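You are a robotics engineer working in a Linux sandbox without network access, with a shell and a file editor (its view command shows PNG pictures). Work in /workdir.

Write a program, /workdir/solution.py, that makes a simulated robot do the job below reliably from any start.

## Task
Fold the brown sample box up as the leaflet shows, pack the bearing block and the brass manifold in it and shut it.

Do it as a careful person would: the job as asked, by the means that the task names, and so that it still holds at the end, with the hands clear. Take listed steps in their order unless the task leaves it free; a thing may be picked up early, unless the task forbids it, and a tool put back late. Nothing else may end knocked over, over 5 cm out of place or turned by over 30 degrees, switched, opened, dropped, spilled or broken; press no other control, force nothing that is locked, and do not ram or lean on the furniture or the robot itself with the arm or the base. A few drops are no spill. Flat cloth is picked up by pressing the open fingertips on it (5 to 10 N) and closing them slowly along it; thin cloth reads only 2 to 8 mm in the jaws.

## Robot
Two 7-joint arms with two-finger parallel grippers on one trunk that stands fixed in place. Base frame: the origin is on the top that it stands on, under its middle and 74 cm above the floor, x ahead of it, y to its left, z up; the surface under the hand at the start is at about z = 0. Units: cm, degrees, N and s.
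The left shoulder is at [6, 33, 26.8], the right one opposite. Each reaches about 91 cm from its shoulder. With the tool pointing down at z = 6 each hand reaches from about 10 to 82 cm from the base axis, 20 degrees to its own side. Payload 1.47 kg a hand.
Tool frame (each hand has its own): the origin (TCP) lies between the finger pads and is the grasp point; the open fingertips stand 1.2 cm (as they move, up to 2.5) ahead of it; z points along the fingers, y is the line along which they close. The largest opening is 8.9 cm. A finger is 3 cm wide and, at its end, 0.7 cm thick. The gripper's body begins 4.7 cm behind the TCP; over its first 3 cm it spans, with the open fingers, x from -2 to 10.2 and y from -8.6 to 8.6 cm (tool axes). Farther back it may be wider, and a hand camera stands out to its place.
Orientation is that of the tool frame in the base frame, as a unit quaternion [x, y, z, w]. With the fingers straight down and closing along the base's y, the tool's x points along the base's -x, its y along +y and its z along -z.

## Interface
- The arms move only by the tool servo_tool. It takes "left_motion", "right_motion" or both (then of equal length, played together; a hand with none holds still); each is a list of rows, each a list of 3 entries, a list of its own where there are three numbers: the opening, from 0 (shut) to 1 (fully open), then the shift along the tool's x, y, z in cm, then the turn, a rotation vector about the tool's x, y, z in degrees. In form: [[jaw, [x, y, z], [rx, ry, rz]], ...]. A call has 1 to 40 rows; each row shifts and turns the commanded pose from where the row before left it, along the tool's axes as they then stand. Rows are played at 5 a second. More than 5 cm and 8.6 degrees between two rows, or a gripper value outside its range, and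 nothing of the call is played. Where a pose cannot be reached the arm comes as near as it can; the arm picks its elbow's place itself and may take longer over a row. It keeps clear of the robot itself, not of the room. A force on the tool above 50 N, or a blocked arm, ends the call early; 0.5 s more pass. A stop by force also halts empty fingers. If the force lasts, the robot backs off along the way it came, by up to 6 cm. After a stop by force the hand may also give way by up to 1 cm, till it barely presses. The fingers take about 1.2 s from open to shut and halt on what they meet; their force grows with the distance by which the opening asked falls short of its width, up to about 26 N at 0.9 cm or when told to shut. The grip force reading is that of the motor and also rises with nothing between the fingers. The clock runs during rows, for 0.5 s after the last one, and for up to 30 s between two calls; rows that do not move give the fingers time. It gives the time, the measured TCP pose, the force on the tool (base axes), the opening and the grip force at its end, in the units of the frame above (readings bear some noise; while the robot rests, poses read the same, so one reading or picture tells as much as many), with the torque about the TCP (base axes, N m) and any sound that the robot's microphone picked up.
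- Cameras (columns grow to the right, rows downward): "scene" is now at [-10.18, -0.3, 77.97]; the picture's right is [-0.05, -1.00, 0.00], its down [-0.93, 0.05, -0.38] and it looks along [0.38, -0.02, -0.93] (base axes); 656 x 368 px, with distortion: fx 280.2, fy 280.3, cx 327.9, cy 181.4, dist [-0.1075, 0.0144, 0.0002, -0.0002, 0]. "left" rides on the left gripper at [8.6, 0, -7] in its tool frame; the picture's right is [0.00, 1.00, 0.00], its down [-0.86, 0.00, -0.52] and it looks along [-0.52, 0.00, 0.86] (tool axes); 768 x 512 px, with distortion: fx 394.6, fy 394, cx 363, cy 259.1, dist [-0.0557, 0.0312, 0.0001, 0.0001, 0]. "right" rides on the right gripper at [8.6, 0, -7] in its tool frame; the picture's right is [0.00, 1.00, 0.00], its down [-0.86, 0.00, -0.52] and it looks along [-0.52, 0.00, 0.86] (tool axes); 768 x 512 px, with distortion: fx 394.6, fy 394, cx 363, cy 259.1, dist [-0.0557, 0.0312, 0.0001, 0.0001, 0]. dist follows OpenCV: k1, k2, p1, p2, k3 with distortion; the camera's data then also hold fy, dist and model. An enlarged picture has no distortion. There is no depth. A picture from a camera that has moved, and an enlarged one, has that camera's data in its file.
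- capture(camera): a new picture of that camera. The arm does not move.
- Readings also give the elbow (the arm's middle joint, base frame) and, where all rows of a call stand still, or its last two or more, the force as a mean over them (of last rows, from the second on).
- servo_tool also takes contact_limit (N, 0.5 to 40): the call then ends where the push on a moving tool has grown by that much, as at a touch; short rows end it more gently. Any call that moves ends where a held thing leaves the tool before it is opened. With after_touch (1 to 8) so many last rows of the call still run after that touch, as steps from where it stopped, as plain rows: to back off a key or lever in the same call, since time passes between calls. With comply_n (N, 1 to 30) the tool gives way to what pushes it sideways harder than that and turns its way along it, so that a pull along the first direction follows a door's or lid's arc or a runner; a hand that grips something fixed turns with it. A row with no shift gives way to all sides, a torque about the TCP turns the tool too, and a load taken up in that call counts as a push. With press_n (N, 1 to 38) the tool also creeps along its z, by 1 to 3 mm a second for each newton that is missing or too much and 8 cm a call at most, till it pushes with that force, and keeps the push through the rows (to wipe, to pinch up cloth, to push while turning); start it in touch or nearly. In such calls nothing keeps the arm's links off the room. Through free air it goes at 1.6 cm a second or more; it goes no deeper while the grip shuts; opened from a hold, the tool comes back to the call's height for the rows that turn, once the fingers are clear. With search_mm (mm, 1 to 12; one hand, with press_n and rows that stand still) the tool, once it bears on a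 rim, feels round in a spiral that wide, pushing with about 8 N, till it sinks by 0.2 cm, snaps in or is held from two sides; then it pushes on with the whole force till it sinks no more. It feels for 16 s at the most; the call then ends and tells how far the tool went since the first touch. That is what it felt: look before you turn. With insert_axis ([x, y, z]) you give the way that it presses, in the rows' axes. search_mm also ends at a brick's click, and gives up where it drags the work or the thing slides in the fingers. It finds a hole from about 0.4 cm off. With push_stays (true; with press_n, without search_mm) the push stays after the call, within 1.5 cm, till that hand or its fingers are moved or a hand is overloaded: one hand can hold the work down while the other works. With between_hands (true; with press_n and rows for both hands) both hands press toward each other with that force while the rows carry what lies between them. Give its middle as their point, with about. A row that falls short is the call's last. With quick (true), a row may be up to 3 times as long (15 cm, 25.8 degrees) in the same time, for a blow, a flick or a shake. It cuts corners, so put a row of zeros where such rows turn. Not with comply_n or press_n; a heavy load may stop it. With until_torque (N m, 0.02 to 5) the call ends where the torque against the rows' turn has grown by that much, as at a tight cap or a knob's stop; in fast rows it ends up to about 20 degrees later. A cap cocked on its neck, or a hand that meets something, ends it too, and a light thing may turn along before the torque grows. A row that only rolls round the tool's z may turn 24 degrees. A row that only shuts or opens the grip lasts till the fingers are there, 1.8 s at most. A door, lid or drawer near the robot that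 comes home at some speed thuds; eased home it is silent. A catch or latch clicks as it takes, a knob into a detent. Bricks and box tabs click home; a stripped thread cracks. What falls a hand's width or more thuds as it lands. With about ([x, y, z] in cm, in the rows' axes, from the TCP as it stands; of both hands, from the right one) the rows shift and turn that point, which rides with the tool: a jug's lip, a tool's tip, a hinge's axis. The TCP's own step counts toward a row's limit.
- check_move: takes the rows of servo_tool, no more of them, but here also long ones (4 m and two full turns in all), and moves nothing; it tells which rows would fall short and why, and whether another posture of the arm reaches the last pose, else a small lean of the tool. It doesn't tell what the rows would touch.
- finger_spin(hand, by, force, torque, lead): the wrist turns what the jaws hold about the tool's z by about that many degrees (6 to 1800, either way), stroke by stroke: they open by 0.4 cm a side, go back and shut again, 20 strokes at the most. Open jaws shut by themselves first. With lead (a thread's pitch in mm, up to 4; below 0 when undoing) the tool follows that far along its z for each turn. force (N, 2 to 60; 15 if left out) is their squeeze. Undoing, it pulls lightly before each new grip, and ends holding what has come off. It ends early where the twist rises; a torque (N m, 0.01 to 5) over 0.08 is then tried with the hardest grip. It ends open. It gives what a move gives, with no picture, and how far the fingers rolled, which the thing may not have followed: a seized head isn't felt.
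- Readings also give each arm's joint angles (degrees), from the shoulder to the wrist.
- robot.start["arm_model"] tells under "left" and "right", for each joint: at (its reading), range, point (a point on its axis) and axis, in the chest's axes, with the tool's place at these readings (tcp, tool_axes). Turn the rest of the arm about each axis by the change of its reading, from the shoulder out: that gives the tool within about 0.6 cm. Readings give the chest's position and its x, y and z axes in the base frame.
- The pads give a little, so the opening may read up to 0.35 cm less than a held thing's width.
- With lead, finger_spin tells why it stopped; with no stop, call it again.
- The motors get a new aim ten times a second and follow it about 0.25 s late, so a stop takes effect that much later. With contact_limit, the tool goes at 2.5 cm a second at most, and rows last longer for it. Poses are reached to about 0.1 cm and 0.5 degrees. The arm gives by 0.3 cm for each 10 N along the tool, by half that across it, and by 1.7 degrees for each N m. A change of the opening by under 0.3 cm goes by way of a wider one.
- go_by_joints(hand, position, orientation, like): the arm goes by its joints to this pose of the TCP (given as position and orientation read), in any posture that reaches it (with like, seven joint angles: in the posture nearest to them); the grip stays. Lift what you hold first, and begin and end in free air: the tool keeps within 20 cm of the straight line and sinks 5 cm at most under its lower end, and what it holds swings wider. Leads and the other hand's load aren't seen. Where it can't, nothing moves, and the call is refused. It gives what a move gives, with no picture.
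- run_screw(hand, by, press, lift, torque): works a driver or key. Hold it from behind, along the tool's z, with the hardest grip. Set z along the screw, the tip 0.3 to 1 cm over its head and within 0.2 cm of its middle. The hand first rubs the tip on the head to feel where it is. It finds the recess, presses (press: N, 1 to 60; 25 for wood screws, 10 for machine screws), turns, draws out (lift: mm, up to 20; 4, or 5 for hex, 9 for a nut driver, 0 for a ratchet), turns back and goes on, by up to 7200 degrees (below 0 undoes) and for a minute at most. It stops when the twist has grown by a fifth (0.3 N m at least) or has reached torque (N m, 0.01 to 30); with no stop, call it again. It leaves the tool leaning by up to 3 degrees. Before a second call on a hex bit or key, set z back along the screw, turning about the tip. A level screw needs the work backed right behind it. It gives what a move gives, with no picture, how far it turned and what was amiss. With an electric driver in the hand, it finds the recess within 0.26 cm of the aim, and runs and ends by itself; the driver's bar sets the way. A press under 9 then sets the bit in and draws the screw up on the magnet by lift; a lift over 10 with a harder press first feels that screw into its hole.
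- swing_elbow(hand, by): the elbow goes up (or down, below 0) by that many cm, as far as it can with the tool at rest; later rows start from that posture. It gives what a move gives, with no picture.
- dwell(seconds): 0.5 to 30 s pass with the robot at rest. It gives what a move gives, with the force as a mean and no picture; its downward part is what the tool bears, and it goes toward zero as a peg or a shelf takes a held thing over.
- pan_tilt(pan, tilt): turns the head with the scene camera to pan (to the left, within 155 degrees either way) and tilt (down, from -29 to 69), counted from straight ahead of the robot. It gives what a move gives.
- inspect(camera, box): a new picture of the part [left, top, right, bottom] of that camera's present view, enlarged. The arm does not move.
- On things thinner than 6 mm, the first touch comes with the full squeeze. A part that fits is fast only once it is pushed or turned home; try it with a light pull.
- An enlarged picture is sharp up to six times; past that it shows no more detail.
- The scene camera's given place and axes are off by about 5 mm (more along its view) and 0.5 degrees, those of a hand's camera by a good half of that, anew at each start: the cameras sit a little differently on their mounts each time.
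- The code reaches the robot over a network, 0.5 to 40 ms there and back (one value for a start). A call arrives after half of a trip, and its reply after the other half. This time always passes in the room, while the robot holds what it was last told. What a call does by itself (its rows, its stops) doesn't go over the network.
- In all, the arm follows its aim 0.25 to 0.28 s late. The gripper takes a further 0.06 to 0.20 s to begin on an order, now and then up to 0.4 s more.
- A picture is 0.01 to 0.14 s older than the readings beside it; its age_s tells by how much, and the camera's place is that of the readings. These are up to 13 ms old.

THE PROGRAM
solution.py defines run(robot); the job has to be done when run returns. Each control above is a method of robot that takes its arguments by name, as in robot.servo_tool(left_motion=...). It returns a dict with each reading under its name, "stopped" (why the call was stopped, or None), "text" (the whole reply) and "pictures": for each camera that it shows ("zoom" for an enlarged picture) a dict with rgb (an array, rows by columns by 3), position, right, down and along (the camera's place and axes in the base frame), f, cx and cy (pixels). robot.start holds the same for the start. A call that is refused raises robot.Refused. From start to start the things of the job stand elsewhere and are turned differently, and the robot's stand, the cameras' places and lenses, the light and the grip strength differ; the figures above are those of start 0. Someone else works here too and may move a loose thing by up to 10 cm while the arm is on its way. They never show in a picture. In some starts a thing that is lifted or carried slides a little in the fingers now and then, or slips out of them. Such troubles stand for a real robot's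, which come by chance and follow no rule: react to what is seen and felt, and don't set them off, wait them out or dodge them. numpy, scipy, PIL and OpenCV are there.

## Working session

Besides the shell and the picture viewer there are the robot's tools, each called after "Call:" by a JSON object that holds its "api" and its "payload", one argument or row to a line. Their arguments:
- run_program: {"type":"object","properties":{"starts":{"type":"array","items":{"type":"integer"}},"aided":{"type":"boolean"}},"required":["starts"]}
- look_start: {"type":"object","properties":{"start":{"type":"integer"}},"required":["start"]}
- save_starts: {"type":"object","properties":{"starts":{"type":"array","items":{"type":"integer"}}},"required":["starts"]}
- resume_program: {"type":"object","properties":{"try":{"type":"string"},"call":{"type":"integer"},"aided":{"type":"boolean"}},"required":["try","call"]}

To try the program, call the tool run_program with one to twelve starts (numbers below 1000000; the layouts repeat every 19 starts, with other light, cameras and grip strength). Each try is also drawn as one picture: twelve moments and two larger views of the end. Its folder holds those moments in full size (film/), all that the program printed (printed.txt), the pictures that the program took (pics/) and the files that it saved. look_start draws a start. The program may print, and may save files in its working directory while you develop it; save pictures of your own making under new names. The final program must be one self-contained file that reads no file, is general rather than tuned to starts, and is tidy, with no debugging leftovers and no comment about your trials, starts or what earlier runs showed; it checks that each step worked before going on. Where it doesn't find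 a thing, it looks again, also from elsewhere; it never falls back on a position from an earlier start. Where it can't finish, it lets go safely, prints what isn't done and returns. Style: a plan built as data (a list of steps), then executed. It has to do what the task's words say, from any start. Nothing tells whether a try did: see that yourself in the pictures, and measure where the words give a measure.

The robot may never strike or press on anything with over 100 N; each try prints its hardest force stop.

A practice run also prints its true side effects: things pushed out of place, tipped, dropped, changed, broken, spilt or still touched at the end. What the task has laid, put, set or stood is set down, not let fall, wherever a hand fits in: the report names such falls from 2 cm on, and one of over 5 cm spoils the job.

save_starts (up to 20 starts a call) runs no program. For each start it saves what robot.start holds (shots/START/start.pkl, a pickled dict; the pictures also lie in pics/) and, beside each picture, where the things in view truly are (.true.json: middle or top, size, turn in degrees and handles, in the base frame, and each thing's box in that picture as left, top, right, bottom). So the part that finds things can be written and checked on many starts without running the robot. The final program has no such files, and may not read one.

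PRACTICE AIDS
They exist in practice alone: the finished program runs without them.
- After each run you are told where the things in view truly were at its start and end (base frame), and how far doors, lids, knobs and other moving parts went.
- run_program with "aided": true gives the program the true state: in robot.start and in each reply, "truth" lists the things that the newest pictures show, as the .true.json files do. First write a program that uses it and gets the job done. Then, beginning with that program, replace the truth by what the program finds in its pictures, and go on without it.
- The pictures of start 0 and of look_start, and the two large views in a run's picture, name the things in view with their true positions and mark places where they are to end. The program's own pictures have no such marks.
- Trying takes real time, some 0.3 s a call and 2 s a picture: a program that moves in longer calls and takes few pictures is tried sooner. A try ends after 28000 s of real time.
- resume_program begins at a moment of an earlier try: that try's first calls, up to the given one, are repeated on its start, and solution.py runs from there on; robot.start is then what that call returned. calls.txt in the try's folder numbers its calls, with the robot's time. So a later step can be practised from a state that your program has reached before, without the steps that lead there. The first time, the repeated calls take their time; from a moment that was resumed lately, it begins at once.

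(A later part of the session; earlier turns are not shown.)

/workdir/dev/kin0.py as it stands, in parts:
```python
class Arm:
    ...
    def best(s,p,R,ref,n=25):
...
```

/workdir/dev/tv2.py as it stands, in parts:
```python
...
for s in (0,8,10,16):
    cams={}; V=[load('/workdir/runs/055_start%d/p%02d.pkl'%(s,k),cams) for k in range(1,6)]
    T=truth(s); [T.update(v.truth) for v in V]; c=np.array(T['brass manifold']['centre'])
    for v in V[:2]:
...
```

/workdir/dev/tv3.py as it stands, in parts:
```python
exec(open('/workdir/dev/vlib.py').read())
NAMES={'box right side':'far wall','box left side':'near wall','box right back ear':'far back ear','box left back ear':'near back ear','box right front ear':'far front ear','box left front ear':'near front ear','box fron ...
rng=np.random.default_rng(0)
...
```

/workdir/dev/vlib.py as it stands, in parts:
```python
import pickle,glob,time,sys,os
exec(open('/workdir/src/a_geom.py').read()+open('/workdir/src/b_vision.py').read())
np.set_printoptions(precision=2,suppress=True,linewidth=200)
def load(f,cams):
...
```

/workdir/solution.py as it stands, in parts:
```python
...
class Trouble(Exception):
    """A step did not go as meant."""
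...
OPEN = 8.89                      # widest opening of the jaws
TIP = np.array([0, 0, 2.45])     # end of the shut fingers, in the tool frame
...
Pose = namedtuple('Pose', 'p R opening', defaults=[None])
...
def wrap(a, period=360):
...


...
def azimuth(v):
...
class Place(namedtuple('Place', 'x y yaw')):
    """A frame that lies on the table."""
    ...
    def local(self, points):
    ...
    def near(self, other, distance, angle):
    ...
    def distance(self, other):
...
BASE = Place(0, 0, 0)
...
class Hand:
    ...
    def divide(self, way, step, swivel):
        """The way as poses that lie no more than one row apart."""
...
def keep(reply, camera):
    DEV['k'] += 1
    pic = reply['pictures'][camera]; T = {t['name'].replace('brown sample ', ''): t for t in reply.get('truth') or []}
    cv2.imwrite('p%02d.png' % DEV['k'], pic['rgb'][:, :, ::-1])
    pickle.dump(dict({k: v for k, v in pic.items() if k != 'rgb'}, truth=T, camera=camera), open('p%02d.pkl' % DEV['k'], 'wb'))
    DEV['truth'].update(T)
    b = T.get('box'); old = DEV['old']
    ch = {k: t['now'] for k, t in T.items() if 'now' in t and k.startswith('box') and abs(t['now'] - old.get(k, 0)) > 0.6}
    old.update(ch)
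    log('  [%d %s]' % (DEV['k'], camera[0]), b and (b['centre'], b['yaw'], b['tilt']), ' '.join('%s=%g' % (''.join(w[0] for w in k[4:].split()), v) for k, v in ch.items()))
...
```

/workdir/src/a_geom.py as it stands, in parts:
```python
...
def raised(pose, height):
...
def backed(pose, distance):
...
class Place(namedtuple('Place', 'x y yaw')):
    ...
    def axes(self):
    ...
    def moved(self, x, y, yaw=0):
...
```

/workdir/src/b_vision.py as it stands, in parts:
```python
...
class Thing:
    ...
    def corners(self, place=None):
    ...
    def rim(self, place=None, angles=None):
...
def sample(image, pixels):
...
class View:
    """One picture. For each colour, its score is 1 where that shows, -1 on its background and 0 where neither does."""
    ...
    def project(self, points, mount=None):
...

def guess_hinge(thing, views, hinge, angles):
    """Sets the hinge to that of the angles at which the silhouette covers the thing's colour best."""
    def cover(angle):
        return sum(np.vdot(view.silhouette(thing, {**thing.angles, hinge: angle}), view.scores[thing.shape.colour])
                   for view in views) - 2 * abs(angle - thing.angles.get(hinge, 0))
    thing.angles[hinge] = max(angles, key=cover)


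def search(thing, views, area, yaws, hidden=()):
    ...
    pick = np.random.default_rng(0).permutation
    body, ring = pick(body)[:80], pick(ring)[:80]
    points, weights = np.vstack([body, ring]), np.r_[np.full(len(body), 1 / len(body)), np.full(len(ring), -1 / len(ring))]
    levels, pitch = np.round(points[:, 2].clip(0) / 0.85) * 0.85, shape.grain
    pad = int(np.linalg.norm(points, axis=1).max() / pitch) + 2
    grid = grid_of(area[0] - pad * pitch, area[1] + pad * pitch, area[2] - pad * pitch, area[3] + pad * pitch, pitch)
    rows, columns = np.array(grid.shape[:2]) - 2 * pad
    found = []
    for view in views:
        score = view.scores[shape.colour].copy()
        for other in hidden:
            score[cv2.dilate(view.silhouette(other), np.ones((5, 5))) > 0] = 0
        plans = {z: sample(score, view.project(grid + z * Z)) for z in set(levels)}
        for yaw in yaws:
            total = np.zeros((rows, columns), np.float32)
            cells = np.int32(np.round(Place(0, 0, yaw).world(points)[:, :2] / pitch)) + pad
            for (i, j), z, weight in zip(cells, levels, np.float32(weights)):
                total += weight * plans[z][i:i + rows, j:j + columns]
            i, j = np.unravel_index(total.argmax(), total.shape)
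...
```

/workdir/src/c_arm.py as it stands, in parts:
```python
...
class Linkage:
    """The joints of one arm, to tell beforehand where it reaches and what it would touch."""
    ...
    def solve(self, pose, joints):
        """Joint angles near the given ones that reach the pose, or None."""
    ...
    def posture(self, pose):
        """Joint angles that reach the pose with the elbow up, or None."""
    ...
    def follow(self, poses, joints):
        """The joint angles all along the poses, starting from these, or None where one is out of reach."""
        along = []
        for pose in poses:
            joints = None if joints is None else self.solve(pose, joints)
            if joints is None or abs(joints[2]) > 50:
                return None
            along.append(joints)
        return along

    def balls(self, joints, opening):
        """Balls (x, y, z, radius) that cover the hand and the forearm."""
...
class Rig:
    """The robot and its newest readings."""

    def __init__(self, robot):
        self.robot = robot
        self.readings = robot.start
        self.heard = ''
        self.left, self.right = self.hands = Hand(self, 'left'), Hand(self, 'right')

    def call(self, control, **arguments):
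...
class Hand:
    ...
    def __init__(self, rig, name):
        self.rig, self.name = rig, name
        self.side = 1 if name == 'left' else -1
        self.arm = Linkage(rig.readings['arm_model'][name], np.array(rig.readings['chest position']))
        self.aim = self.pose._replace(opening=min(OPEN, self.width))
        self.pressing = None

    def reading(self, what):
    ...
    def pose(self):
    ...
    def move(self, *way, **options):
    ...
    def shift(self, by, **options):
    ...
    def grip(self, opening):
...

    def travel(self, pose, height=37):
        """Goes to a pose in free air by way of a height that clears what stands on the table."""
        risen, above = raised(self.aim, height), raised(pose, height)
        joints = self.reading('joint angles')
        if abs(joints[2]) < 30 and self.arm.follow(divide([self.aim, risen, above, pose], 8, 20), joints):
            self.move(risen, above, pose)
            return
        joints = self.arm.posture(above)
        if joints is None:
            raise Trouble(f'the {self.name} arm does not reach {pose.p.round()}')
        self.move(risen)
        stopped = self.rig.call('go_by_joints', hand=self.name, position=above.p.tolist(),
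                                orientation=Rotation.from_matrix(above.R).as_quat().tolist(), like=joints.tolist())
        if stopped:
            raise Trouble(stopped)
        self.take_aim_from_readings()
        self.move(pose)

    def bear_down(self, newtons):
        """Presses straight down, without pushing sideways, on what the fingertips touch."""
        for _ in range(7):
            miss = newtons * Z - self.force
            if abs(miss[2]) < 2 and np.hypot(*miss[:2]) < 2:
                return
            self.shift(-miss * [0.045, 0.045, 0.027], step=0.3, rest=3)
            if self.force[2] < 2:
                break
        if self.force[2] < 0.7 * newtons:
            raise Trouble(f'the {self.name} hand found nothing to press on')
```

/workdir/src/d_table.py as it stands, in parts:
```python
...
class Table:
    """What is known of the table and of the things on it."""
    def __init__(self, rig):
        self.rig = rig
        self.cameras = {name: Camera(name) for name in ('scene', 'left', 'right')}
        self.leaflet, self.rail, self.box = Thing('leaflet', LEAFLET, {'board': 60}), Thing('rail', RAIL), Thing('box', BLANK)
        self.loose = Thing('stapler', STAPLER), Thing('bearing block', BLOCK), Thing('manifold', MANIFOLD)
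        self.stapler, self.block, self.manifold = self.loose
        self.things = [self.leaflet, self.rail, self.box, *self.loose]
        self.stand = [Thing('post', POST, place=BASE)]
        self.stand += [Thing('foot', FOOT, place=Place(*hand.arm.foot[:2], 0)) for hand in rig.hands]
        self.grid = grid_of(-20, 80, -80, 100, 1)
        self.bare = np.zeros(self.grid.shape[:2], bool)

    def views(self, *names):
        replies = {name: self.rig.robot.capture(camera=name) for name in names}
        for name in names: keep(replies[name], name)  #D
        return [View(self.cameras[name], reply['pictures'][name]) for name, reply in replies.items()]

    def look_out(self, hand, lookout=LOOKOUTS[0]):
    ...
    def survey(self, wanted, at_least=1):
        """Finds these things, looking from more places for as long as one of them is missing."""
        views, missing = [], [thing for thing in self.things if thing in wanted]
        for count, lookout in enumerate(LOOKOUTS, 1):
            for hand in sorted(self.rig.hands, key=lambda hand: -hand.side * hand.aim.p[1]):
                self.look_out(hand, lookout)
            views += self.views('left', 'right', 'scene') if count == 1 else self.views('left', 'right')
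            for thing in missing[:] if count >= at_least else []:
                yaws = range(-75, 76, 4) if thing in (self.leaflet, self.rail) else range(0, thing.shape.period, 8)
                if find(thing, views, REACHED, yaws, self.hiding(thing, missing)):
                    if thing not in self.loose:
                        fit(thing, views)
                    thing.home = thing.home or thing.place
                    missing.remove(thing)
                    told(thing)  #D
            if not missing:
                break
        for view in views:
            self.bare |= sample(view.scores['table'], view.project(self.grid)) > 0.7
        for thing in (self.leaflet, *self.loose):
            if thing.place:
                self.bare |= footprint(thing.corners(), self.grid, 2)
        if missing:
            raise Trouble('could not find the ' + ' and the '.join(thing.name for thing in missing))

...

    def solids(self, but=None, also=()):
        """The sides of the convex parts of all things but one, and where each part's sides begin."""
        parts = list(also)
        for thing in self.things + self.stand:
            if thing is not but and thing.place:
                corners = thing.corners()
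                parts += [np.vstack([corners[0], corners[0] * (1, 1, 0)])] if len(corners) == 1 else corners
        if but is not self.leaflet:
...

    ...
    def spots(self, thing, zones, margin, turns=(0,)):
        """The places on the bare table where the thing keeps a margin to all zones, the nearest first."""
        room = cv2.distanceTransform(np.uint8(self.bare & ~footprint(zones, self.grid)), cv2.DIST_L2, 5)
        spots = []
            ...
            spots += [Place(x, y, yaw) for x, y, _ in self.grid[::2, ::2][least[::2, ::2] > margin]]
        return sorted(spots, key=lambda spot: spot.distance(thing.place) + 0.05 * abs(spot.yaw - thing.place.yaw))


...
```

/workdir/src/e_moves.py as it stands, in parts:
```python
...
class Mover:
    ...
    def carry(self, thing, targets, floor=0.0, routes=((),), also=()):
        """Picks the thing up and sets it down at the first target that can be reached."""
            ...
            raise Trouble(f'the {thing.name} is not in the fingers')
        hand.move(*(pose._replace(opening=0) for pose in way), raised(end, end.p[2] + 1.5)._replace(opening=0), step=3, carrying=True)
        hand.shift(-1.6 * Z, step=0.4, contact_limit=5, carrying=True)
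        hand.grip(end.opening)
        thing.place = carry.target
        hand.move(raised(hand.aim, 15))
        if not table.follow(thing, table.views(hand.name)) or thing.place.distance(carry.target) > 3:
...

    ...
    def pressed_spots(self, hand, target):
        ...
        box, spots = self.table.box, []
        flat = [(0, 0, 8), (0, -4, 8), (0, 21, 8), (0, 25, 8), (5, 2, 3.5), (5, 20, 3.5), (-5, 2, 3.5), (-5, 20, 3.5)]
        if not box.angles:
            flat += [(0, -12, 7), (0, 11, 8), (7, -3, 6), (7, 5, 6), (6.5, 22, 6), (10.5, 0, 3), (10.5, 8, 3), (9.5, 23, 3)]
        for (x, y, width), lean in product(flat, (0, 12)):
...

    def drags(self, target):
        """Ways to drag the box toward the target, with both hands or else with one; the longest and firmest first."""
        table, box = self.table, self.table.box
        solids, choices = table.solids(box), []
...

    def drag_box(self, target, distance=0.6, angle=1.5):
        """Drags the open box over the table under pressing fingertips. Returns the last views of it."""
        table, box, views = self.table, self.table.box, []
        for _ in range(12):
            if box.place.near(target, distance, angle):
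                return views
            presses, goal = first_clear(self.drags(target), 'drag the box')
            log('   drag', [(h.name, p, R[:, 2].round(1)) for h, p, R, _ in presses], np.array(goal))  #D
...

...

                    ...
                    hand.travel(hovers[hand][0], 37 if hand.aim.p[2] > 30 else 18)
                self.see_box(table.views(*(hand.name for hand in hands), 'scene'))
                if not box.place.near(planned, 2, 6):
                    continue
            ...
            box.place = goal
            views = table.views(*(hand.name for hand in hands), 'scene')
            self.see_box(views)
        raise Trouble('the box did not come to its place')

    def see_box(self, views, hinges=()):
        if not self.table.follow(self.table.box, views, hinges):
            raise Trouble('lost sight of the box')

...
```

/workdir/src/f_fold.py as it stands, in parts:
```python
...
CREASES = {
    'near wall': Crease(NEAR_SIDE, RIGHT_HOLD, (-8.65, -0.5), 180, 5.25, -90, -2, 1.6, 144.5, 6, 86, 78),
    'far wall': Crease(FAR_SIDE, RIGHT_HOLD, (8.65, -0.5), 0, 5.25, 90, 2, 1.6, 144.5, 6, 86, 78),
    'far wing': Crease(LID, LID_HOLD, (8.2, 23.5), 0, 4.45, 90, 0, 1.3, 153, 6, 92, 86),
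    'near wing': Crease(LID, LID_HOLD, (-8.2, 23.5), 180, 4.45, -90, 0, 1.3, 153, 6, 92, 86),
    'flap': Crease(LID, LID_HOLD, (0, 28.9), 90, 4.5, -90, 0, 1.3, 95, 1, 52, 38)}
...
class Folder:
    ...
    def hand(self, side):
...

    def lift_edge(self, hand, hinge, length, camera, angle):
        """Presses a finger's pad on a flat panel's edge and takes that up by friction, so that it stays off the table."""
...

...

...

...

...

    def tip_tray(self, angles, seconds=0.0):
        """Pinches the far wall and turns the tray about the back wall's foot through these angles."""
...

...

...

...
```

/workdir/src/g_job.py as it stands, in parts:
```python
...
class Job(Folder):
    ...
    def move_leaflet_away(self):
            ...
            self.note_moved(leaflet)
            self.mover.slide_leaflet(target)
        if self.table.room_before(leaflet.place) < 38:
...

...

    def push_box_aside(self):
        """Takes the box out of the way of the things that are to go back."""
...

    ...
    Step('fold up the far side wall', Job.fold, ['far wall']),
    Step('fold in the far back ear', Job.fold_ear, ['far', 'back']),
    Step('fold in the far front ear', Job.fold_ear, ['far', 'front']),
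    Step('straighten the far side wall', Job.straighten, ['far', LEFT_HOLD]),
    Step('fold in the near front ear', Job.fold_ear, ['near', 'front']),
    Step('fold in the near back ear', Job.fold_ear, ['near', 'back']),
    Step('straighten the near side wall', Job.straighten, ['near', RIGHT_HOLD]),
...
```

```bash
cd /workdir; sed -n 1,88p dev/lib1.py | cut -c1-220
```

```text
import cv2, numpy as np, time, pickle
from scipy.spatial.transform import Rotation as Rot
np.set_printoptions(precision=2,suppress=True,linewidth=160)
LOG=open('log.txt','w')
def log(*a): print(*a,file=LOG,flush=True)
def unit(v):
    v=np.asarray(v,float); return v/np.linalg.norm(v)
def Rz(a): return Rot.from_euler('z',a,degrees=True).as_matrix()
def Rax(ax,a): return Rot.from_rotvec(unit(ax)*np.radians(a)).as_matrix()
def frame(z,x):
    z=unit(z); x=np.asarray(x,float); x=unit(x-z*(x@z)); return np.column_stack([x,np.cross(z,x),z])
def hv(a): return np.array([np.cos(np.radians(a)),np.sin(np.radians(a)),0])
def down(cam_az,lean=0,toward=0):
    """tool down, camera at azimuth cam_az, its body leaning by lean towards azimuth toward"""
    return Rax(hv(toward+90),lean)@frame([0,0,-1],hv(cam_az))
def sind(a): return np.sin(np.radians(a))
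def cosd(a): return np.cos(np.radians(a))
TIP=np.array([0,0,2.45])
HANDS=('left','right')
class Bot:
    def __init__(s,robot):
        s.r=robot; s.last=robot.start; s.cmd={}
        s.jaw={h:min(1,max(0,robot.start[h+'_gripper_width']/8.89)) for h in HANDS}
        s.arm={h:Arm(robot.start,h) for h in HANDS}
        for h in HANDS:
            if s.jaw[h]<0.02: s.jaw[h]=0.
            s.sync(h,np.linalg.norm(s.F(h))>4)
        s.o=np.zeros(3); s.B=np.eye(3); s.k=0; s.old={}
    def setbox(s,c,yaw): s.o=np.array([c[0],c[1],0.]); s.B=Rz(yaw); s.yaw=yaw
    def W(s,p,R,pt=TIP): 
        Q=s.B@R; return s.o+s.B@np.asarray(p,float)-Q@np.asarray(pt,float),Q
    def sync(s,h,load=False):
        p,R=s.pose(h)
        if load: p=p-s.F(h)*0.03
        s.cmd[h]=(p,R)
    def pose(s,h): return np.array(s.last[h+'_position'],float),Rot.from_quat(s.last[h+'_orientation']).as_matrix()
    def F(s,h): return np.array(s.last[h+'_contact_force'])
    def q(s,h): return np.array(s.last[h+'_joint angles'])
    def rows(s,h,way,step=4.0,turn=8.0):
        p,R=s.cmd[h]; out=[]
        for w in way:
            q,Q=np.asarray(w[0],float),w[1]; j=w[2] if len(w)>2 and w[2] is not None else s.jaw[h]
            rv=Rot.from_matrix(R.T@Q).as_rotvec()
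            n=max(1,int(np.ceil(max(np.linalg.norm(q-p)/step,np.degrees(np.linalg.norm(rv))/turn)-1e-6)))
            d=(q-p)/n; dR=Rot.from_rotvec(rv/n).as_matrix()
            for i in range(n):
                out.append([float(j),(R.T@d).tolist(),np.degrees(rv/n).tolist()]); R=R@dR
            p=q; s.jaw[h]=j
        s.cmd[h]=(p,R)
        return out
    def both(s,ways,step=4.0,turn=8.0,rest=0,**kw):
        rows={h:s.rows(h,w,step,turn) for h,w in ways.items()}
        n=max(len(r) for r in rows.values())+rest
        for h in rows: rows[h]+=[[float(s.jaw[h]),[0,0,0],[0,0,0]]]*(n-len(rows[h]))
        for i in range(0,n,40):
            s.last=s.r.servo_tool(**{h+'_motion':r[i:i+40] for h,r in rows.items()},**kw)
            extra=[l for l in s.last['text'].split('\n') if not l.startswith(('time','left_','right_','chest','head','left joints','right joints','stops so far'))]
            if extra: log('   >>',' | '.join(extra)[:330])
            if 'out of reach' in s.last['text'] or 'passed its limit' in s.last['text']:
                for h in rows: s.sync(h); s.show(h,'ABORT',True)
                s.angles(' '.join(list(rows)+['scene'])); raise RuntimeError('abort')
            if s.last['stopped']:
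                for h in rows: s.sync(h)
                break
        for h in rows:
            if 'press_n' in kw or 'comply_n' in kw: s.sync(h,True)
        return s.last
    def move(s,h,way,step=4.0,turn=8.0,**kw): return s.both({h:way},step,turn,**kw)
    def shift(s,h,d,step=4.0,**kw): p,R=s.cmd[h]; return s.move(h,[(p+s.B@np.array(d,float),R)],step,**kw)
    def goto(s,h,p,R,like=None):
        if like is None:
            like,e=s.arm[h].natural(p,R)
            if e>0.1: log('IK fails',p,e)
        s.last=s.r.go_by_joints(hand=h,position=[float(a) for a in p],orientation=Rot.from_matrix(R).as_quat().tolist(),like=[float(a) for a in like])
        s.cmd[h]=(np.array(p,float),R)
        if s.last['stopped']: log('STOP',h,s.last['stopped']); s.sync(h)
    def grip(s,h,j): return s.move(h,[(*s.cmd[h],j)])
    def show(s,h,tag='',q=False):
        p,R=s.pose(h); c,C=s.cmd[h]
        log(tag,h[0],'t',s.last['time'],'tip',s.B.T@(p+R@TIP-s.o),'err',s.B.T@(p-c),'%.1f'%np.degrees(Rot.from_matrix(R.T@C).magnitude()),'F',s.B.T@s.F(h),'w',s.last[h+'_gripper_width'],s.q(h).round().astype(int) if q el
    def pic(s,cam,name=None,box=None):
        r=s.r.capture(camera=cam) if box is None else s.r.inspect(camera=cam,box=box)
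        p=r['pictures'][cam if box is None else 'zoom']; s.seen=r
        if name:
            cv2.imwrite(name+'.png',p['rgb'][:,:,::-1]); pickle.dump(dict(p,truth=r.get('truth')),open(name+'.pkl','wb'))
        return p
    def truth(s,r=None):
        return {t['name'].replace('brown sample ',''):t for t in (r or s.seen).get('truth',[])}
```

```bash
cd /workdir; python - <<'EOF'
import re
def sub(f,a,b):
    s=open(f).read(); assert s.count(a)==1,(f,a,s.count(a)); open(f,'w').write(s.replace(a,b))
f='src/c_arm.py'
sub(f,"""            if joints is None or abs(joints[2]) > 50:
                return None
""","""            if joints is None or abs(joints[2]) > 60:
                return None
""")
s=open(f).read()
a=s.index("    def travel(self"); b=s.index("    def bear_down")
s=s[:a]+'''    def travel(self, pose, height=37):
        """Goes to a pose in free air by way of a height that clears what stands on the table, and keeps the elbow up."""
        if np.linalg.norm(self.aim.p - pose.p) < 2 and np.trace(self.aim.R.T @ pose.R) > 2.99:
            return
        risen, above = raised(self.aim, height), raised(pose, height)
        if abs(self.reading('joint angles')[2]) > 35:
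            self.move(risen)
            self.rig.call('swing_elbow', hand=self.name, by=30)
            show(self, 'elbow')  #D
        if self.arm.follow(divide([self.aim, risen, above, pose], 8, 20), self.reading('joint angles')):
            self.move(risen, above, pose)
            return
        risen, above = raised(risen, 37), raised(above, 37)
        joints = self.arm.posture(above)
        if joints is None:
            raise Trouble(f'the {self.name} arm does not reach {pose.p.round()}')
        self.move(risen)
        log('   by joints', self.name, self.reading('joint angles').round(), joints.round())  #D
        stopped = self.rig.call('go_by_joints', hand=self.name, position=above.p.tolist(),
                                orientation=Rotation.from_matrix(above.R).as_quat().tolist(), like=joints.tolist())
        if stopped:
            raise Trouble(stopped)
        self.aim = above._replace(opening=self.aim.opening)
        self.move(pose)

    def let_go(self):
        """Sets down what the hand carries, frees what it grips and draws back."""
        if self.loaded and self.width > 1:
            self.shift(-self.aim.p[2] * Z, step=1, contact_limit=5)
        self.loaded = False
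        if self.width > self.aim.opening + 0.15:
            self.grip(min(OPEN, self.width + 2))
        if self.aim.p[2] < 24:
            self.move(backed(self.aim, 6), raised(backed(self.aim, 6), 24), step=3)

'''+s[b:]
s=s.replace("        self.pressing = None\n","        self.loaded = False\n")
open(f,'w').write(s)

f='src/b_vision.py'
sub(f,'''def guess_hinge(thing, views, hinge, angles):
    """Sets the hinge to that of the angles at which the silhouette covers the thing's colour best."""
''','''def guess_hinge(thing, views, hinge):
    """Sets the hinge roughly to the angle at which the silhouette covers the thing's colour best."""
''')
sub(f,"    thing.angles[hinge] = max(angles, key=cover)","    thing.angles = {**thing.angles, hinge: max([thing.angles.get(hinge, 0), *range(0, 111, 10)], key=cover)}")

f='src/d_table.py'
sub(f,"""        return [View(self.cameras[name], reply['pictures'][name]) for name, reply in replies.items()]
""","""        views = [View(self.cameras[name], reply['pictures'][name]) for name, reply in replies.items()]
        for view in views:
            self.bare |= sample(view.scores['table'], view.project(self.grid)) > 0.7
        return views
""")
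sub(f,"""        for view in views:
            self.bare |= sample(view.scores['table'], view.project(self.grid)) > 0.7
        for thing in (self.leaflet""","""        for thing in (self.leaflet""")
sub(f,"""    def solids(self""",'''    def room_before(self, place):
        """How far ahead the table is free for folding with the leaflet at this place."""
        foot = self.leaflet.rim(place)[:, 0]
        return foot[(foot[:, 1] > -32) & (foot[:, 1] < 22), 0].min(initial=50)

    def place_of(self, station):
        return Place(min(station.x, self.room_before(self.leaflet.place) - station.room), station.y, 0)

    def solids(self''')
sub(f,"""        return sorted(spots, key=lambda spot: spot.distance(thing.place) + 0.05 * abs(spot.yaw - thing.place.yaw))
""","""        chosen = []
        for spot in sorted(spots, key=lambda spot: spot.distance(thing.place) + 0.05 * abs(spot.yaw - thing.place.yaw)):
            if len(chosen) < 30 and not any(spot.near(other, 5, 1) for other in chosen):
                chosen.append(spot)
        return chosen
""")
sub(f,"the nearest first.","a choice with the nearest first.")
f='src/e_moves.py'
sub(f,"""        hand.move(*(pose._replace(opening=0) for pose in way), raised(end, end.p[2] + 1.5)._replace(opening=0), step=3, carrying=True)
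        hand.shift(-1.6 * Z, step=0.4, contact_limit=5, carrying=True)
        hand.grip(end.opening)
        thing.place = carry.target
""","""        hand.loaded = True
        try:
            hand.move(*(pose._replace(opening=0) for pose in (*way, raised(end, end.p[2] + 1.5))), step=3, carrying=True)
            hand.shift(-1.6 * Z, step=0.4, contact_limit=5, carrying=True)
        finally:
            turned = azimuth(hand.aim.R[:, 1]) - azimuth(carry.grasp.R[:, 1])
            thing.place = Place(*hand.aim.p[:2], thing.place.yaw + wrap(turned))
        show(hand, 'set')  #D
        hand.grip(end.opening)
        hand.loaded = False
""")
sub(f,"""        flat = [(0, 0, 8), (0, -4, 8), (0, 21, 8), (0, 25, 8), (5, 2, 3.5), (5, 20, 3.5), (-5, 2, 3.5), (-5, 20, 3.5)]
        if not box.angles:
            flat += [(0, -12, 7), (0, 11, 8),""","""        flat = [(0, 21, 8), (0, 25, 8), (4, 20, 3.5), (-4, 20, 3.5)]
        if not box.angles.get('bottom'):
            flat += [(0, 0, 8), (4, 0, 3.5), (-4, 0, 3.5)]
        if max(box.angles.values(), default=0) < 10:
            flat += [(0, -4, 8), (0, -12, 7), (0, 11, 8),""")
sub(f,"""        for _ in range(12):
            if box.place.near(target, distance, angle):
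                return views
""","""        for _ in range(12):
            if box.place.near(target, distance, angle):
                return
""")
sub(f,"table, box, views = self.table, self.table.box, []","table, box = self.table, self.table.box")
sub(f," Returns the last views of it.","")
sub(f,"""            views = table.views(*(hand.name for hand in hands), 'scene')
            self.see_box(views)
""","""            self.see_box(table.views(*(hand.name for hand in hands), 'scene'))
""")
sub(f,"""    def see_box(self, views, hinges=()):
        if not self.table.follow(self.table.box, views, hinges):""","""    def see_box(self, views):
        if not self.table.follow(self.table.box, views):""")
EOF
cat > src/z_dev.py <<'EOF'


# ---- development only
import pickle, base64, traceback, zlib, io, time as _time
np.set_printoptions(precision=2, suppress=True, linewidth=200)
_LOG = open('log.txt', 'w')
DEV = dict(calls=0, time=0.0, k=0, old={}, truth={}, stop=99, resume=None, t0=_time.time())
NAMES = {'box right side': 'far wall', 'box left side': 'near wall', 'box right back ear': 'far back ear', 'box left back ear': 'near back ear', 'box right front ear': 'far front ear', 'box left front ear': 'near front ear', 'box front wall': 'front', 'box wall top': 'strip', 'box inner wall': 'inner', 'box back wall': 'back', 'box lid': 'lid', 'box lid flap': 'flap', 'box right lid wing': 'far wing', 'box left lid wing': 'near wing'}
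def _ab(n): return {'far wing': 'fg', 'near wing': 'ng', 'flap': 'fl', 'bottom': 'bo'}.get(n) or ''.join(w[0] for w in n.split())
def log(*a): print('%5.0f' % DEV['time'], *a, file=_LOG, flush=True)
def note(r):
    DEV['time'] = r.get('time', DEV['time'])
    extra = [l for l in r['text'].split('\n') if not l.startswith(('time', 'left_', 'right_', 'chest', 'head', 'left joints', 'right joints', 'stops so far'))]
    if extra: log('   >>', ' | '.join(extra)[:240])
class Counting:
    def __init__(s, robot): s.r = robot; s.start = DEV['resume']['start'] if DEV['resume'] else robot.start; s.Refused = robot.Refused
    def __getattr__(s, name):
        def f(**kw):
            DEV['calls'] += 1
            return getattr(s.r, name)(**kw)
        return f
def keep(reply, camera):
    DEV['k'] += 1
    pic = reply['pictures'][camera]; T = {t['name'].replace('brown sample ', ''): t for t in reply.get('truth') or []}
    cv2.imwrite('p%02d.png' % DEV['k'], pic['rgb'][:, :, ::-1])
    pickle.dump(dict({k: v for k, v in pic.items() if k != 'rgb'}, truth=T, camera=camera), open('p%02d.pkl' % DEV['k'], 'wb'))
    DEV['truth'].update(T); old = DEV['old']
    ch = {NAMES[k]: t['now'] for k, t in T.items() if k in NAMES and abs(t['now'] - old.get(NAMES[k], 0)) > 1.5}
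    old.update(ch)
    if ch: log('  [%d%s]' % (DEV['k'], camera[0]), ' '.join('%s=%.0f' % (_ab(k), v) for k, v in ch.items()))
def told(thing, share=None):
    T = DEV['truth']; t = T.get({'manifold': 'brass manifold'}.get(thing.name, thing.name)); e = ''; p = thing.place
    if t:
        true = Place(*t['centre'][:2], t['yaw'] + (90 if thing.name == 'leaflet' else 0))
        if thing.name == 'box' and t['centre'][2] > 1 and 'box lid' in T: true = Place(*T['box lid']['centre'][:2], t['yaw']).moved(0, -21.15)
        e = 'err %.2f %.2f %.1f' % (p.x - true.x, p.y - true.y, wrap(p.yaw - true.yaw, thing.shape.period))
    old = DEV.setdefault('seen', {}); ch = {n: a for n, a in thing.angles.items() if thing.name == 'box' and abs(a - old.get(n, 0)) > 1.5}; old.update(ch)
    line = '%s (%.1f %.1f %.1f) %s %s' % (thing.name, *p, e, ' '.join('%s=%.0f' % (_ab(n), a) for n, a in ch.items()))
    log('  <%d>' % DEV['k'], line, '' if share is None else 'sh %.2f' % share)
def show(hand, tag='', frame=None):
    f = frame or BASE; p, R, _ = hand.pose
    log('  ', tag, hand.name[0], 'tip', f.local(p + R @ TIP), 'err', (p - hand.aim.p) @ f.axes, 'F', (hand.force @ f.axes).round().astype(int), 'w', hand.width, hand.reading('joint angles').round().astype(int))
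def _slim(r): return {k: v for k, v in r.items() if k not in ('pictures', 'truth')}
def skipped(job, number, step):
    table, rig, S = job.table, job.rig, DEV['resume']
    if S:
        if number < S['number']: return True
        for t, (place, home, angles) in zip(table.things, S['things']): t.place, t.home, t.angles = place and Place(*place), home and Place(*home), angles
        for n, (tint, mount) in S['cameras'].items(): table.cameras[n].tint, table.cameras[n].mount = tint, mount
        for h, a in zip(rig.hands, S['aims']): h.aim = Pose(*a)
        table.bare = S['bare']; job.hold = S['hold'] and Hold(*S['hold']); job.set_aside = [table.things[i] for i in S['aside']]
        rig.readings = S['readings']; rig.heard = S['heard']; DEV.update(S['dev'], resume=None)
    if number >= DEV['stop']: return True
    log('== %d %s  call %d  real %.0f' % (number, step.name, DEV['calls'], _time.time() - DEV['t0']))
    pickle.dump(dict(number=number, start=_slim(rig.robot.start), readings=_slim(rig.readings), heard=rig.heard, bare=table.bare, hold=job.hold and tuple(job.hold),
                     things=[(t.place and tuple(t.place), t.home and tuple(t.home), t.angles) for t in table.things], aims=[tuple(h.aim) for h in rig.hands],
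                     cameras={n: (c.tint, c.mount) for n, c in table.cameras.items()}, aside=[table.things.index(t) for t in job.set_aside],
                     dev={k: DEV[k] for k in ('calls', 'time', 'k', 'old')}), open('state%02d.pkl' % number, 'wb'))
_run = run
def run(robot):
    try: _run(Counting(robot))
    except Exception: log(traceback.format_exc()); raise
    log('END call %d real %.0f' % (DEV['calls'], _time.time() - DEV['t0']))
EOF
cat > dev/build.py <<'EOF'
"""build.py final | build.py [stop=N] [resume=RUN:STEP] [extra=file] [out=file]"""
import sys,glob,pickle,base64,zlib,re
opt=dict((a.split('=')+[''])[:2] for a in sys.argv[1:])
src=''.join(open(f).read() for f in sorted(glob.glob('/workdir/src/[a-g]_*.py')))
if 'final' in opt:
    src=''.join(l for l in src.splitlines(True) if not l.rstrip().endswith('#D'))
else:
    src+=open('/workdir/src/z_dev.py').read()
    if 'stop' in opt: src+="DEV['stop']=%s\n"%opt['stop']
    if 'resume' in opt:
        r,n=opt['resume'].split(':'); f,=glob.glob('/workdir/runs/%s*/state%02d.pkl'%(r,int(n))); raw=open(f,'rb').read()
        src+="DEV['resume']=pickle.loads(zlib.decompress(base64.b64decode(%r)))\n"%base64.b64encode(zlib.compress(raw))
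        print('resume',f.split('/')[-2],'call',pickle.loads(raw)['dev']['calls'])
    if 'extra' in opt: src+=open(opt['extra']).read()
compile(src,'solution.py','exec')
open(opt.get('out','/workdir/solution.py'),'w').write(src); print(len(src.splitlines()),'lines')
EOF
python dev/build.py out=/tmp/sol.py; python -m pyflakes /tmp/sol.py 2>&1 | head
```

```text
1676 lines
python3.13: No module named pyflakes
```

```bash
cd /workdir; cat > dev/dry.py <<'EOF'
"""Kinematic dry run with real survey pictures."""
import sys,os,subprocess,inspect,time
os.makedirs('/tmp/dry',exist_ok=True); os.chdir('/tmp/dry')
exec(open('/tmp/sol.py').read())
VERB='-v' in sys.argv
def stack(): 
    f=sys._getframe(); out=[]
    while f: out.append(f); f=f.f_back
    return {f.f_code.co_name:f for f in out}
class Fake:
    class Refused(Exception): pass
    def __init__(s,n):
        s.n=n; s.start=pickle.load(open('/workdir/shots/%d/start.pkl'%n,'rb')); s.r=_slim(s.start); s.t=0; s.pics=[2,3,1,4,5]; s.worst={}; s.bad=[]
        s.arm={h:Linkage(s.start['arm_model'][h],np.array(s.start['chest position'])) for h in('left','right')}
        s.q={h:np.array(s.start[h+'_joint angles']) for h in s.arm}; s.w={h:OPEN for h in s.arm}
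        s.cmd={h:Pose(np.array(s.start[h+'_position']),Rotation.from_quat(s.start[h+'_orientation']).as_matrix()) for h in s.arm}
    def reply(s):
        S=stack()
        for h in s.arm:
            w=s.w[h]
            if w<0.05:
                if 'carry' in S and S['carry'].f_locals['hand'].name==h and 'way' in S['carry'].f_locals: w=S['carry'].f_locals['way'][0].opening
                elif 'slide_leaflet' in S or 'tip_tray' in S: w=0.3
            s.r.update({h+'_position':s.cmd[h].p,h+'_orientation':Rotation.from_matrix(s.cmd[h].R).as_quat(),h+'_joint angles':s.q[h],h+'_gripper_width':w,
                h+'_contact_force':(12*S['lift_edge'].f_locals['hinge'].axes[:,0] if 'lift_edge' in S else 30*Z)})
        s.r.update(time=s.t,stopped=None,text='',heard='click, click'); return dict(s.r)
    def servo_tool(s,left_motion=None,right_motion=None,**kw):
        rows={h:m for h,m in(('left',left_motion),('right',right_motion)) if m}; n=len(next(iter(rows.values()))); assert 1<=n<=40
        S=stack(); T=JOB.table; solids={}
        for t in T.things+T.stand:
            if t.place is None or t is T.box or (t is T.leaflet and 'slide_leaflet' in S) or ('carry' in S and S['carry'].f_locals['thing'] is t): continue
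            if t in(T.block,T.manifold) and 'push_box' in S: continue
            c=t.corners(); parts=[np.vstack([c[0],c[0]*(1,1,0)])] if len(c)==1 else c; sides=[ConvexHull(p).equations for p in parts]
            solids[t.name+str(len(solids))]=(np.vstack(sides),np.cumsum([0]+[len(p) for p in sides[:-1]]))
        for i in range(n):
            for h,m in rows.items():
                j,d,r=m[i]; assert np.linalg.norm(d)<=5 and np.linalg.norm(r)<=8.6 and 0<=j<=1,m[i]
                p,R,_=s.cmd[h]; s.cmd[h]=Pose(p+R@d,R@Rotation.from_rotvec(np.radians(r)).as_matrix()); s.w[h]=j*OPEN
                q=s.arm[h].solve(s.cmd[h],s.q[h])
                if q is None:
                    s.bad.append((STEP[0],h,s.cmd[h].p.round().tolist(),s.q[h].round().tolist())); q=s.arm[h].posture(s.cmd[h])
                if q is not None: s.q[h]=q
            B={h:s.arm[h].balls(s.q[h],s.w[h]) for h in s.arm}
            def rec(k,v):
                if v<s.worst.get((STEP[0],k),99): s.worst[STEP[0],k]=v
            for h in rows:
                for k,(sides,starts) in solids.items(): rec(h[0]+'-'+k[:-1],(np.maximum.reduceat(B[h][:,:3]@sides[:,:3].T+sides[:,3],starts,axis=1).min(axis=1)-B[h][:,3]).min())
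                rec(h[0]+'-q7',(175-abs(s.q[h][6]))/10); rec(h[0]+'-q4',(181-s.q[h][3])/5); rec(h[0]+'-q3',(60-abs(s.q[h][2]))/10)
            a,b=B.values(); rec('hands',(np.linalg.norm(a[:,None,:3]-b[:,:3],axis=2)-a[:,3:]-b[:,3]).min())
        s.t+=0.2*n+0.5; return s.reply()
    def go_by_joints(s,hand,position,orientation,like):
        s.q[hand]=np.array(like); s.cmd[hand]=Pose(np.array(position),Rotation.from_quat(orientation).as_matrix()); s.t+=3; return s.reply()
    def swing_elbow(s,hand,by):
        q=s.arm[hand].posture(s.cmd[hand]); s.t+=2
        if q is not None and abs(q[6]-s.q[hand][6])<150: s.q[hand]=q
        return s.reply()
    def pan_tilt(s,**kw): return s.reply()
    def dwell(s,seconds): s.t+=seconds; return s.reply()
    def capture(s,camera):
        f='/workdir/runs/055_start%d/p%02d'%(s.n,s.pics.pop(0)); d=pickle.load(open(f+'.pkl','rb')); d['rgb']=cv2.imread(f+'.png')[...,::-1]
        return dict(pictures={camera:d})
keep=lambda *a:None
_views=Table.views
Table.views=lambda t,*n:_views(t,*n) if t.rig.robot.r.pics else []
Table.follow=lambda *a:True
_fit=fit
def fit(thing,views,*a,**k): return _fit(thing,views,*a,**k) if views else 1.0
guess_hinge=lambda *a:None
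STEP=[0]
def skipped(job,number,step):
    global JOB; JOB=job; STEP[0]=number; log('== %d %s cpu %.0f'%(number,step.name,time.process_time()))
for n in map(int,[a for a in sys.argv[1:] if a.isdigit()]):
    _LOG=open('log%d.txt'%n,'w'); F=Fake(n); t0=time.process_time(); print('--- layout',n)
    run(F); print('sim %.0f s, cpu %.0f s'%(F.t,time.process_time()-t0))
    for k in sorted({k for k,_ in F.worst}):
        w={n:v for (m,n),v in F.worst.items() if m==k and v<1.2}
        if w: print('  ',k,PLAN[k].name,' '.join('%s %.1f'%x for x in w.items()))
    for b in F.bad[:3]: print('   UNREACHED',b)
    if F.bad: print('   unreached in steps',sorted({b[0] for b in F.bad}))
EOF
python dev/dry.py 1 2 2>&1 | tail -60
```

```text
--- layout 1
Trying to push the box aside: found no way to push the box aside.
Trying to push the box aside: found no way to push the box aside.
Trying to push the box aside: found no way to push the box aside.
Not done: push the box aside; put back what was moved; take the hands away.
sim 746 s, cpu 12 s
   0 look over the table l-q3 0.8
   1 move the leaflet away l-q3 0.8
   2 clear the work area l-q4 0.7
   3 lay the blank out l-q4 1.1 l-q3 -2.6 r-post -1.3 r-q4 1.2 r-q3 -2.7
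   4 fold up the near side wall l-post -5.2 l-q7 0.3 l-q3 -3.9
   5 fold up the far side wall r-q3 1.1 hands 0.9 l-leaflet -0.1 l-q3 0.3
   6 fold in the far back ear l-leaflet 0.8 l-q3 1.1
   7 fold in the far front ear r-leaflet 0.8 l-q4 1.0 l-q3 -4.6
   9 fold in the near front ear l-q4 0.9 l-q3 -4.3 r-q4 0.6
   10 fold in the near back ear l-post 0.1 l-q3 -0.5
   11 straighten the near side wall l-post 0.7
   12 fold up the front wall r-q4 0.6 l-q3 -4.4
   15 fold the back wall l-q4 1.0 l-q3 -4.2 hands -2.0 r-q3 -3.6
   16 fold the far wing hands -0.2 l-leaflet -0.0
   17 fold the near wing l-q7 0.3 l-q3 0.9 hands 0.3
   18 fold the flap l-q4 1.2 hands -0.7
   19 set the box on its bottom r-q3 -4.7
   21 pack the manifold l-bearing block 0.8 l-q7 0.3 l-q3 1.0
   22 shut the box r-q4 0.6 hands 1.1 l-q3 -5.1
   UNREACHED (4, 'left', [14.0, -1.0, 7.0], [59.0, -13.0, 22.0, 153.0, -2.0, 38.0, 172.0])
   UNREACHED (4, 'left', [14.0, -1.0, 3.0], [59.0, -13.0, 22.0, 153.0, -2.0, 38.0, 172.0])
   UNREACHED (4, 'left', [15.0, -1.0, 3.0], [59.0, -13.0, 22.0, 153.0, -2.0, 38.0, 172.0])
   unreached in steps [4, 9, 12, 22]
--- layout 2
Trying to push the box aside: found no way to push the box aside.
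Trying to push the box aside: found no way to push the box aside.
Trying to push the box aside: found no way to push the box aside.
Not done: push the box aside; put back what was moved; take the hands away.
sim 679 s, cpu 13 s
   2 clear the work area l-q4 0.8
   3 lay the blank out l-q4 1.2 l-q3 -2.1 r-q3 -5.6
   4 fold up the near side wall l-post -4.6 l-q7 0.3 l-q3 -4.1
   5 fold up the far side wall hands 0.9
   7 fold in the far front ear l-q3 -4.6
   9 fold in the near front ear r-q4 0.6
   10 fold in the near back ear l-post 0.1 l-q3 -4.4 r-q3 -2.3
   11 straighten the near side wall l-post 0.7
   12 fold up the front wall r-q4 0.7 r-q3 -1.8 l-q3 -4.4
   15 fold the back wall l-q4 1.0 l-q3 -4.2 hands -2.1 r-q3 -4.2
   16 fold the far wing hands -0.2
   17 fold the near wing l-q7 0.3 l-q3 0.9 hands 0.3
   18 fold the flap hands -0.7
   19 set the box on its bottom r-q3 -4.6
   20 pack the bearing block r-stapler 0.5
   21 pack the manifold l-bearing block 0.8 l-q7 0.3
   22 shut the box r-q4 0.7 hands 1.1 l-q3 -5.0
   UNREACHED (4, 'left', [14.0, -1.0, 14.0], [75.0, -25.0, 1.0, 154.0, -6.0, 50.0, 169.0])
   UNREACHED (4, 'left', [14.0, -1.0, 7.0], [56.0, -13.0, 24.0, 153.0, -1.0, 38.0, 171.0])
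   UNREACHED (4, 'left', [14.0, -1.0, 3.0], [56.0, -13.0, 24.0, 153.0, -1.0, 38.0, 171.0])
   unreached in steps [4, 9, 22]
```

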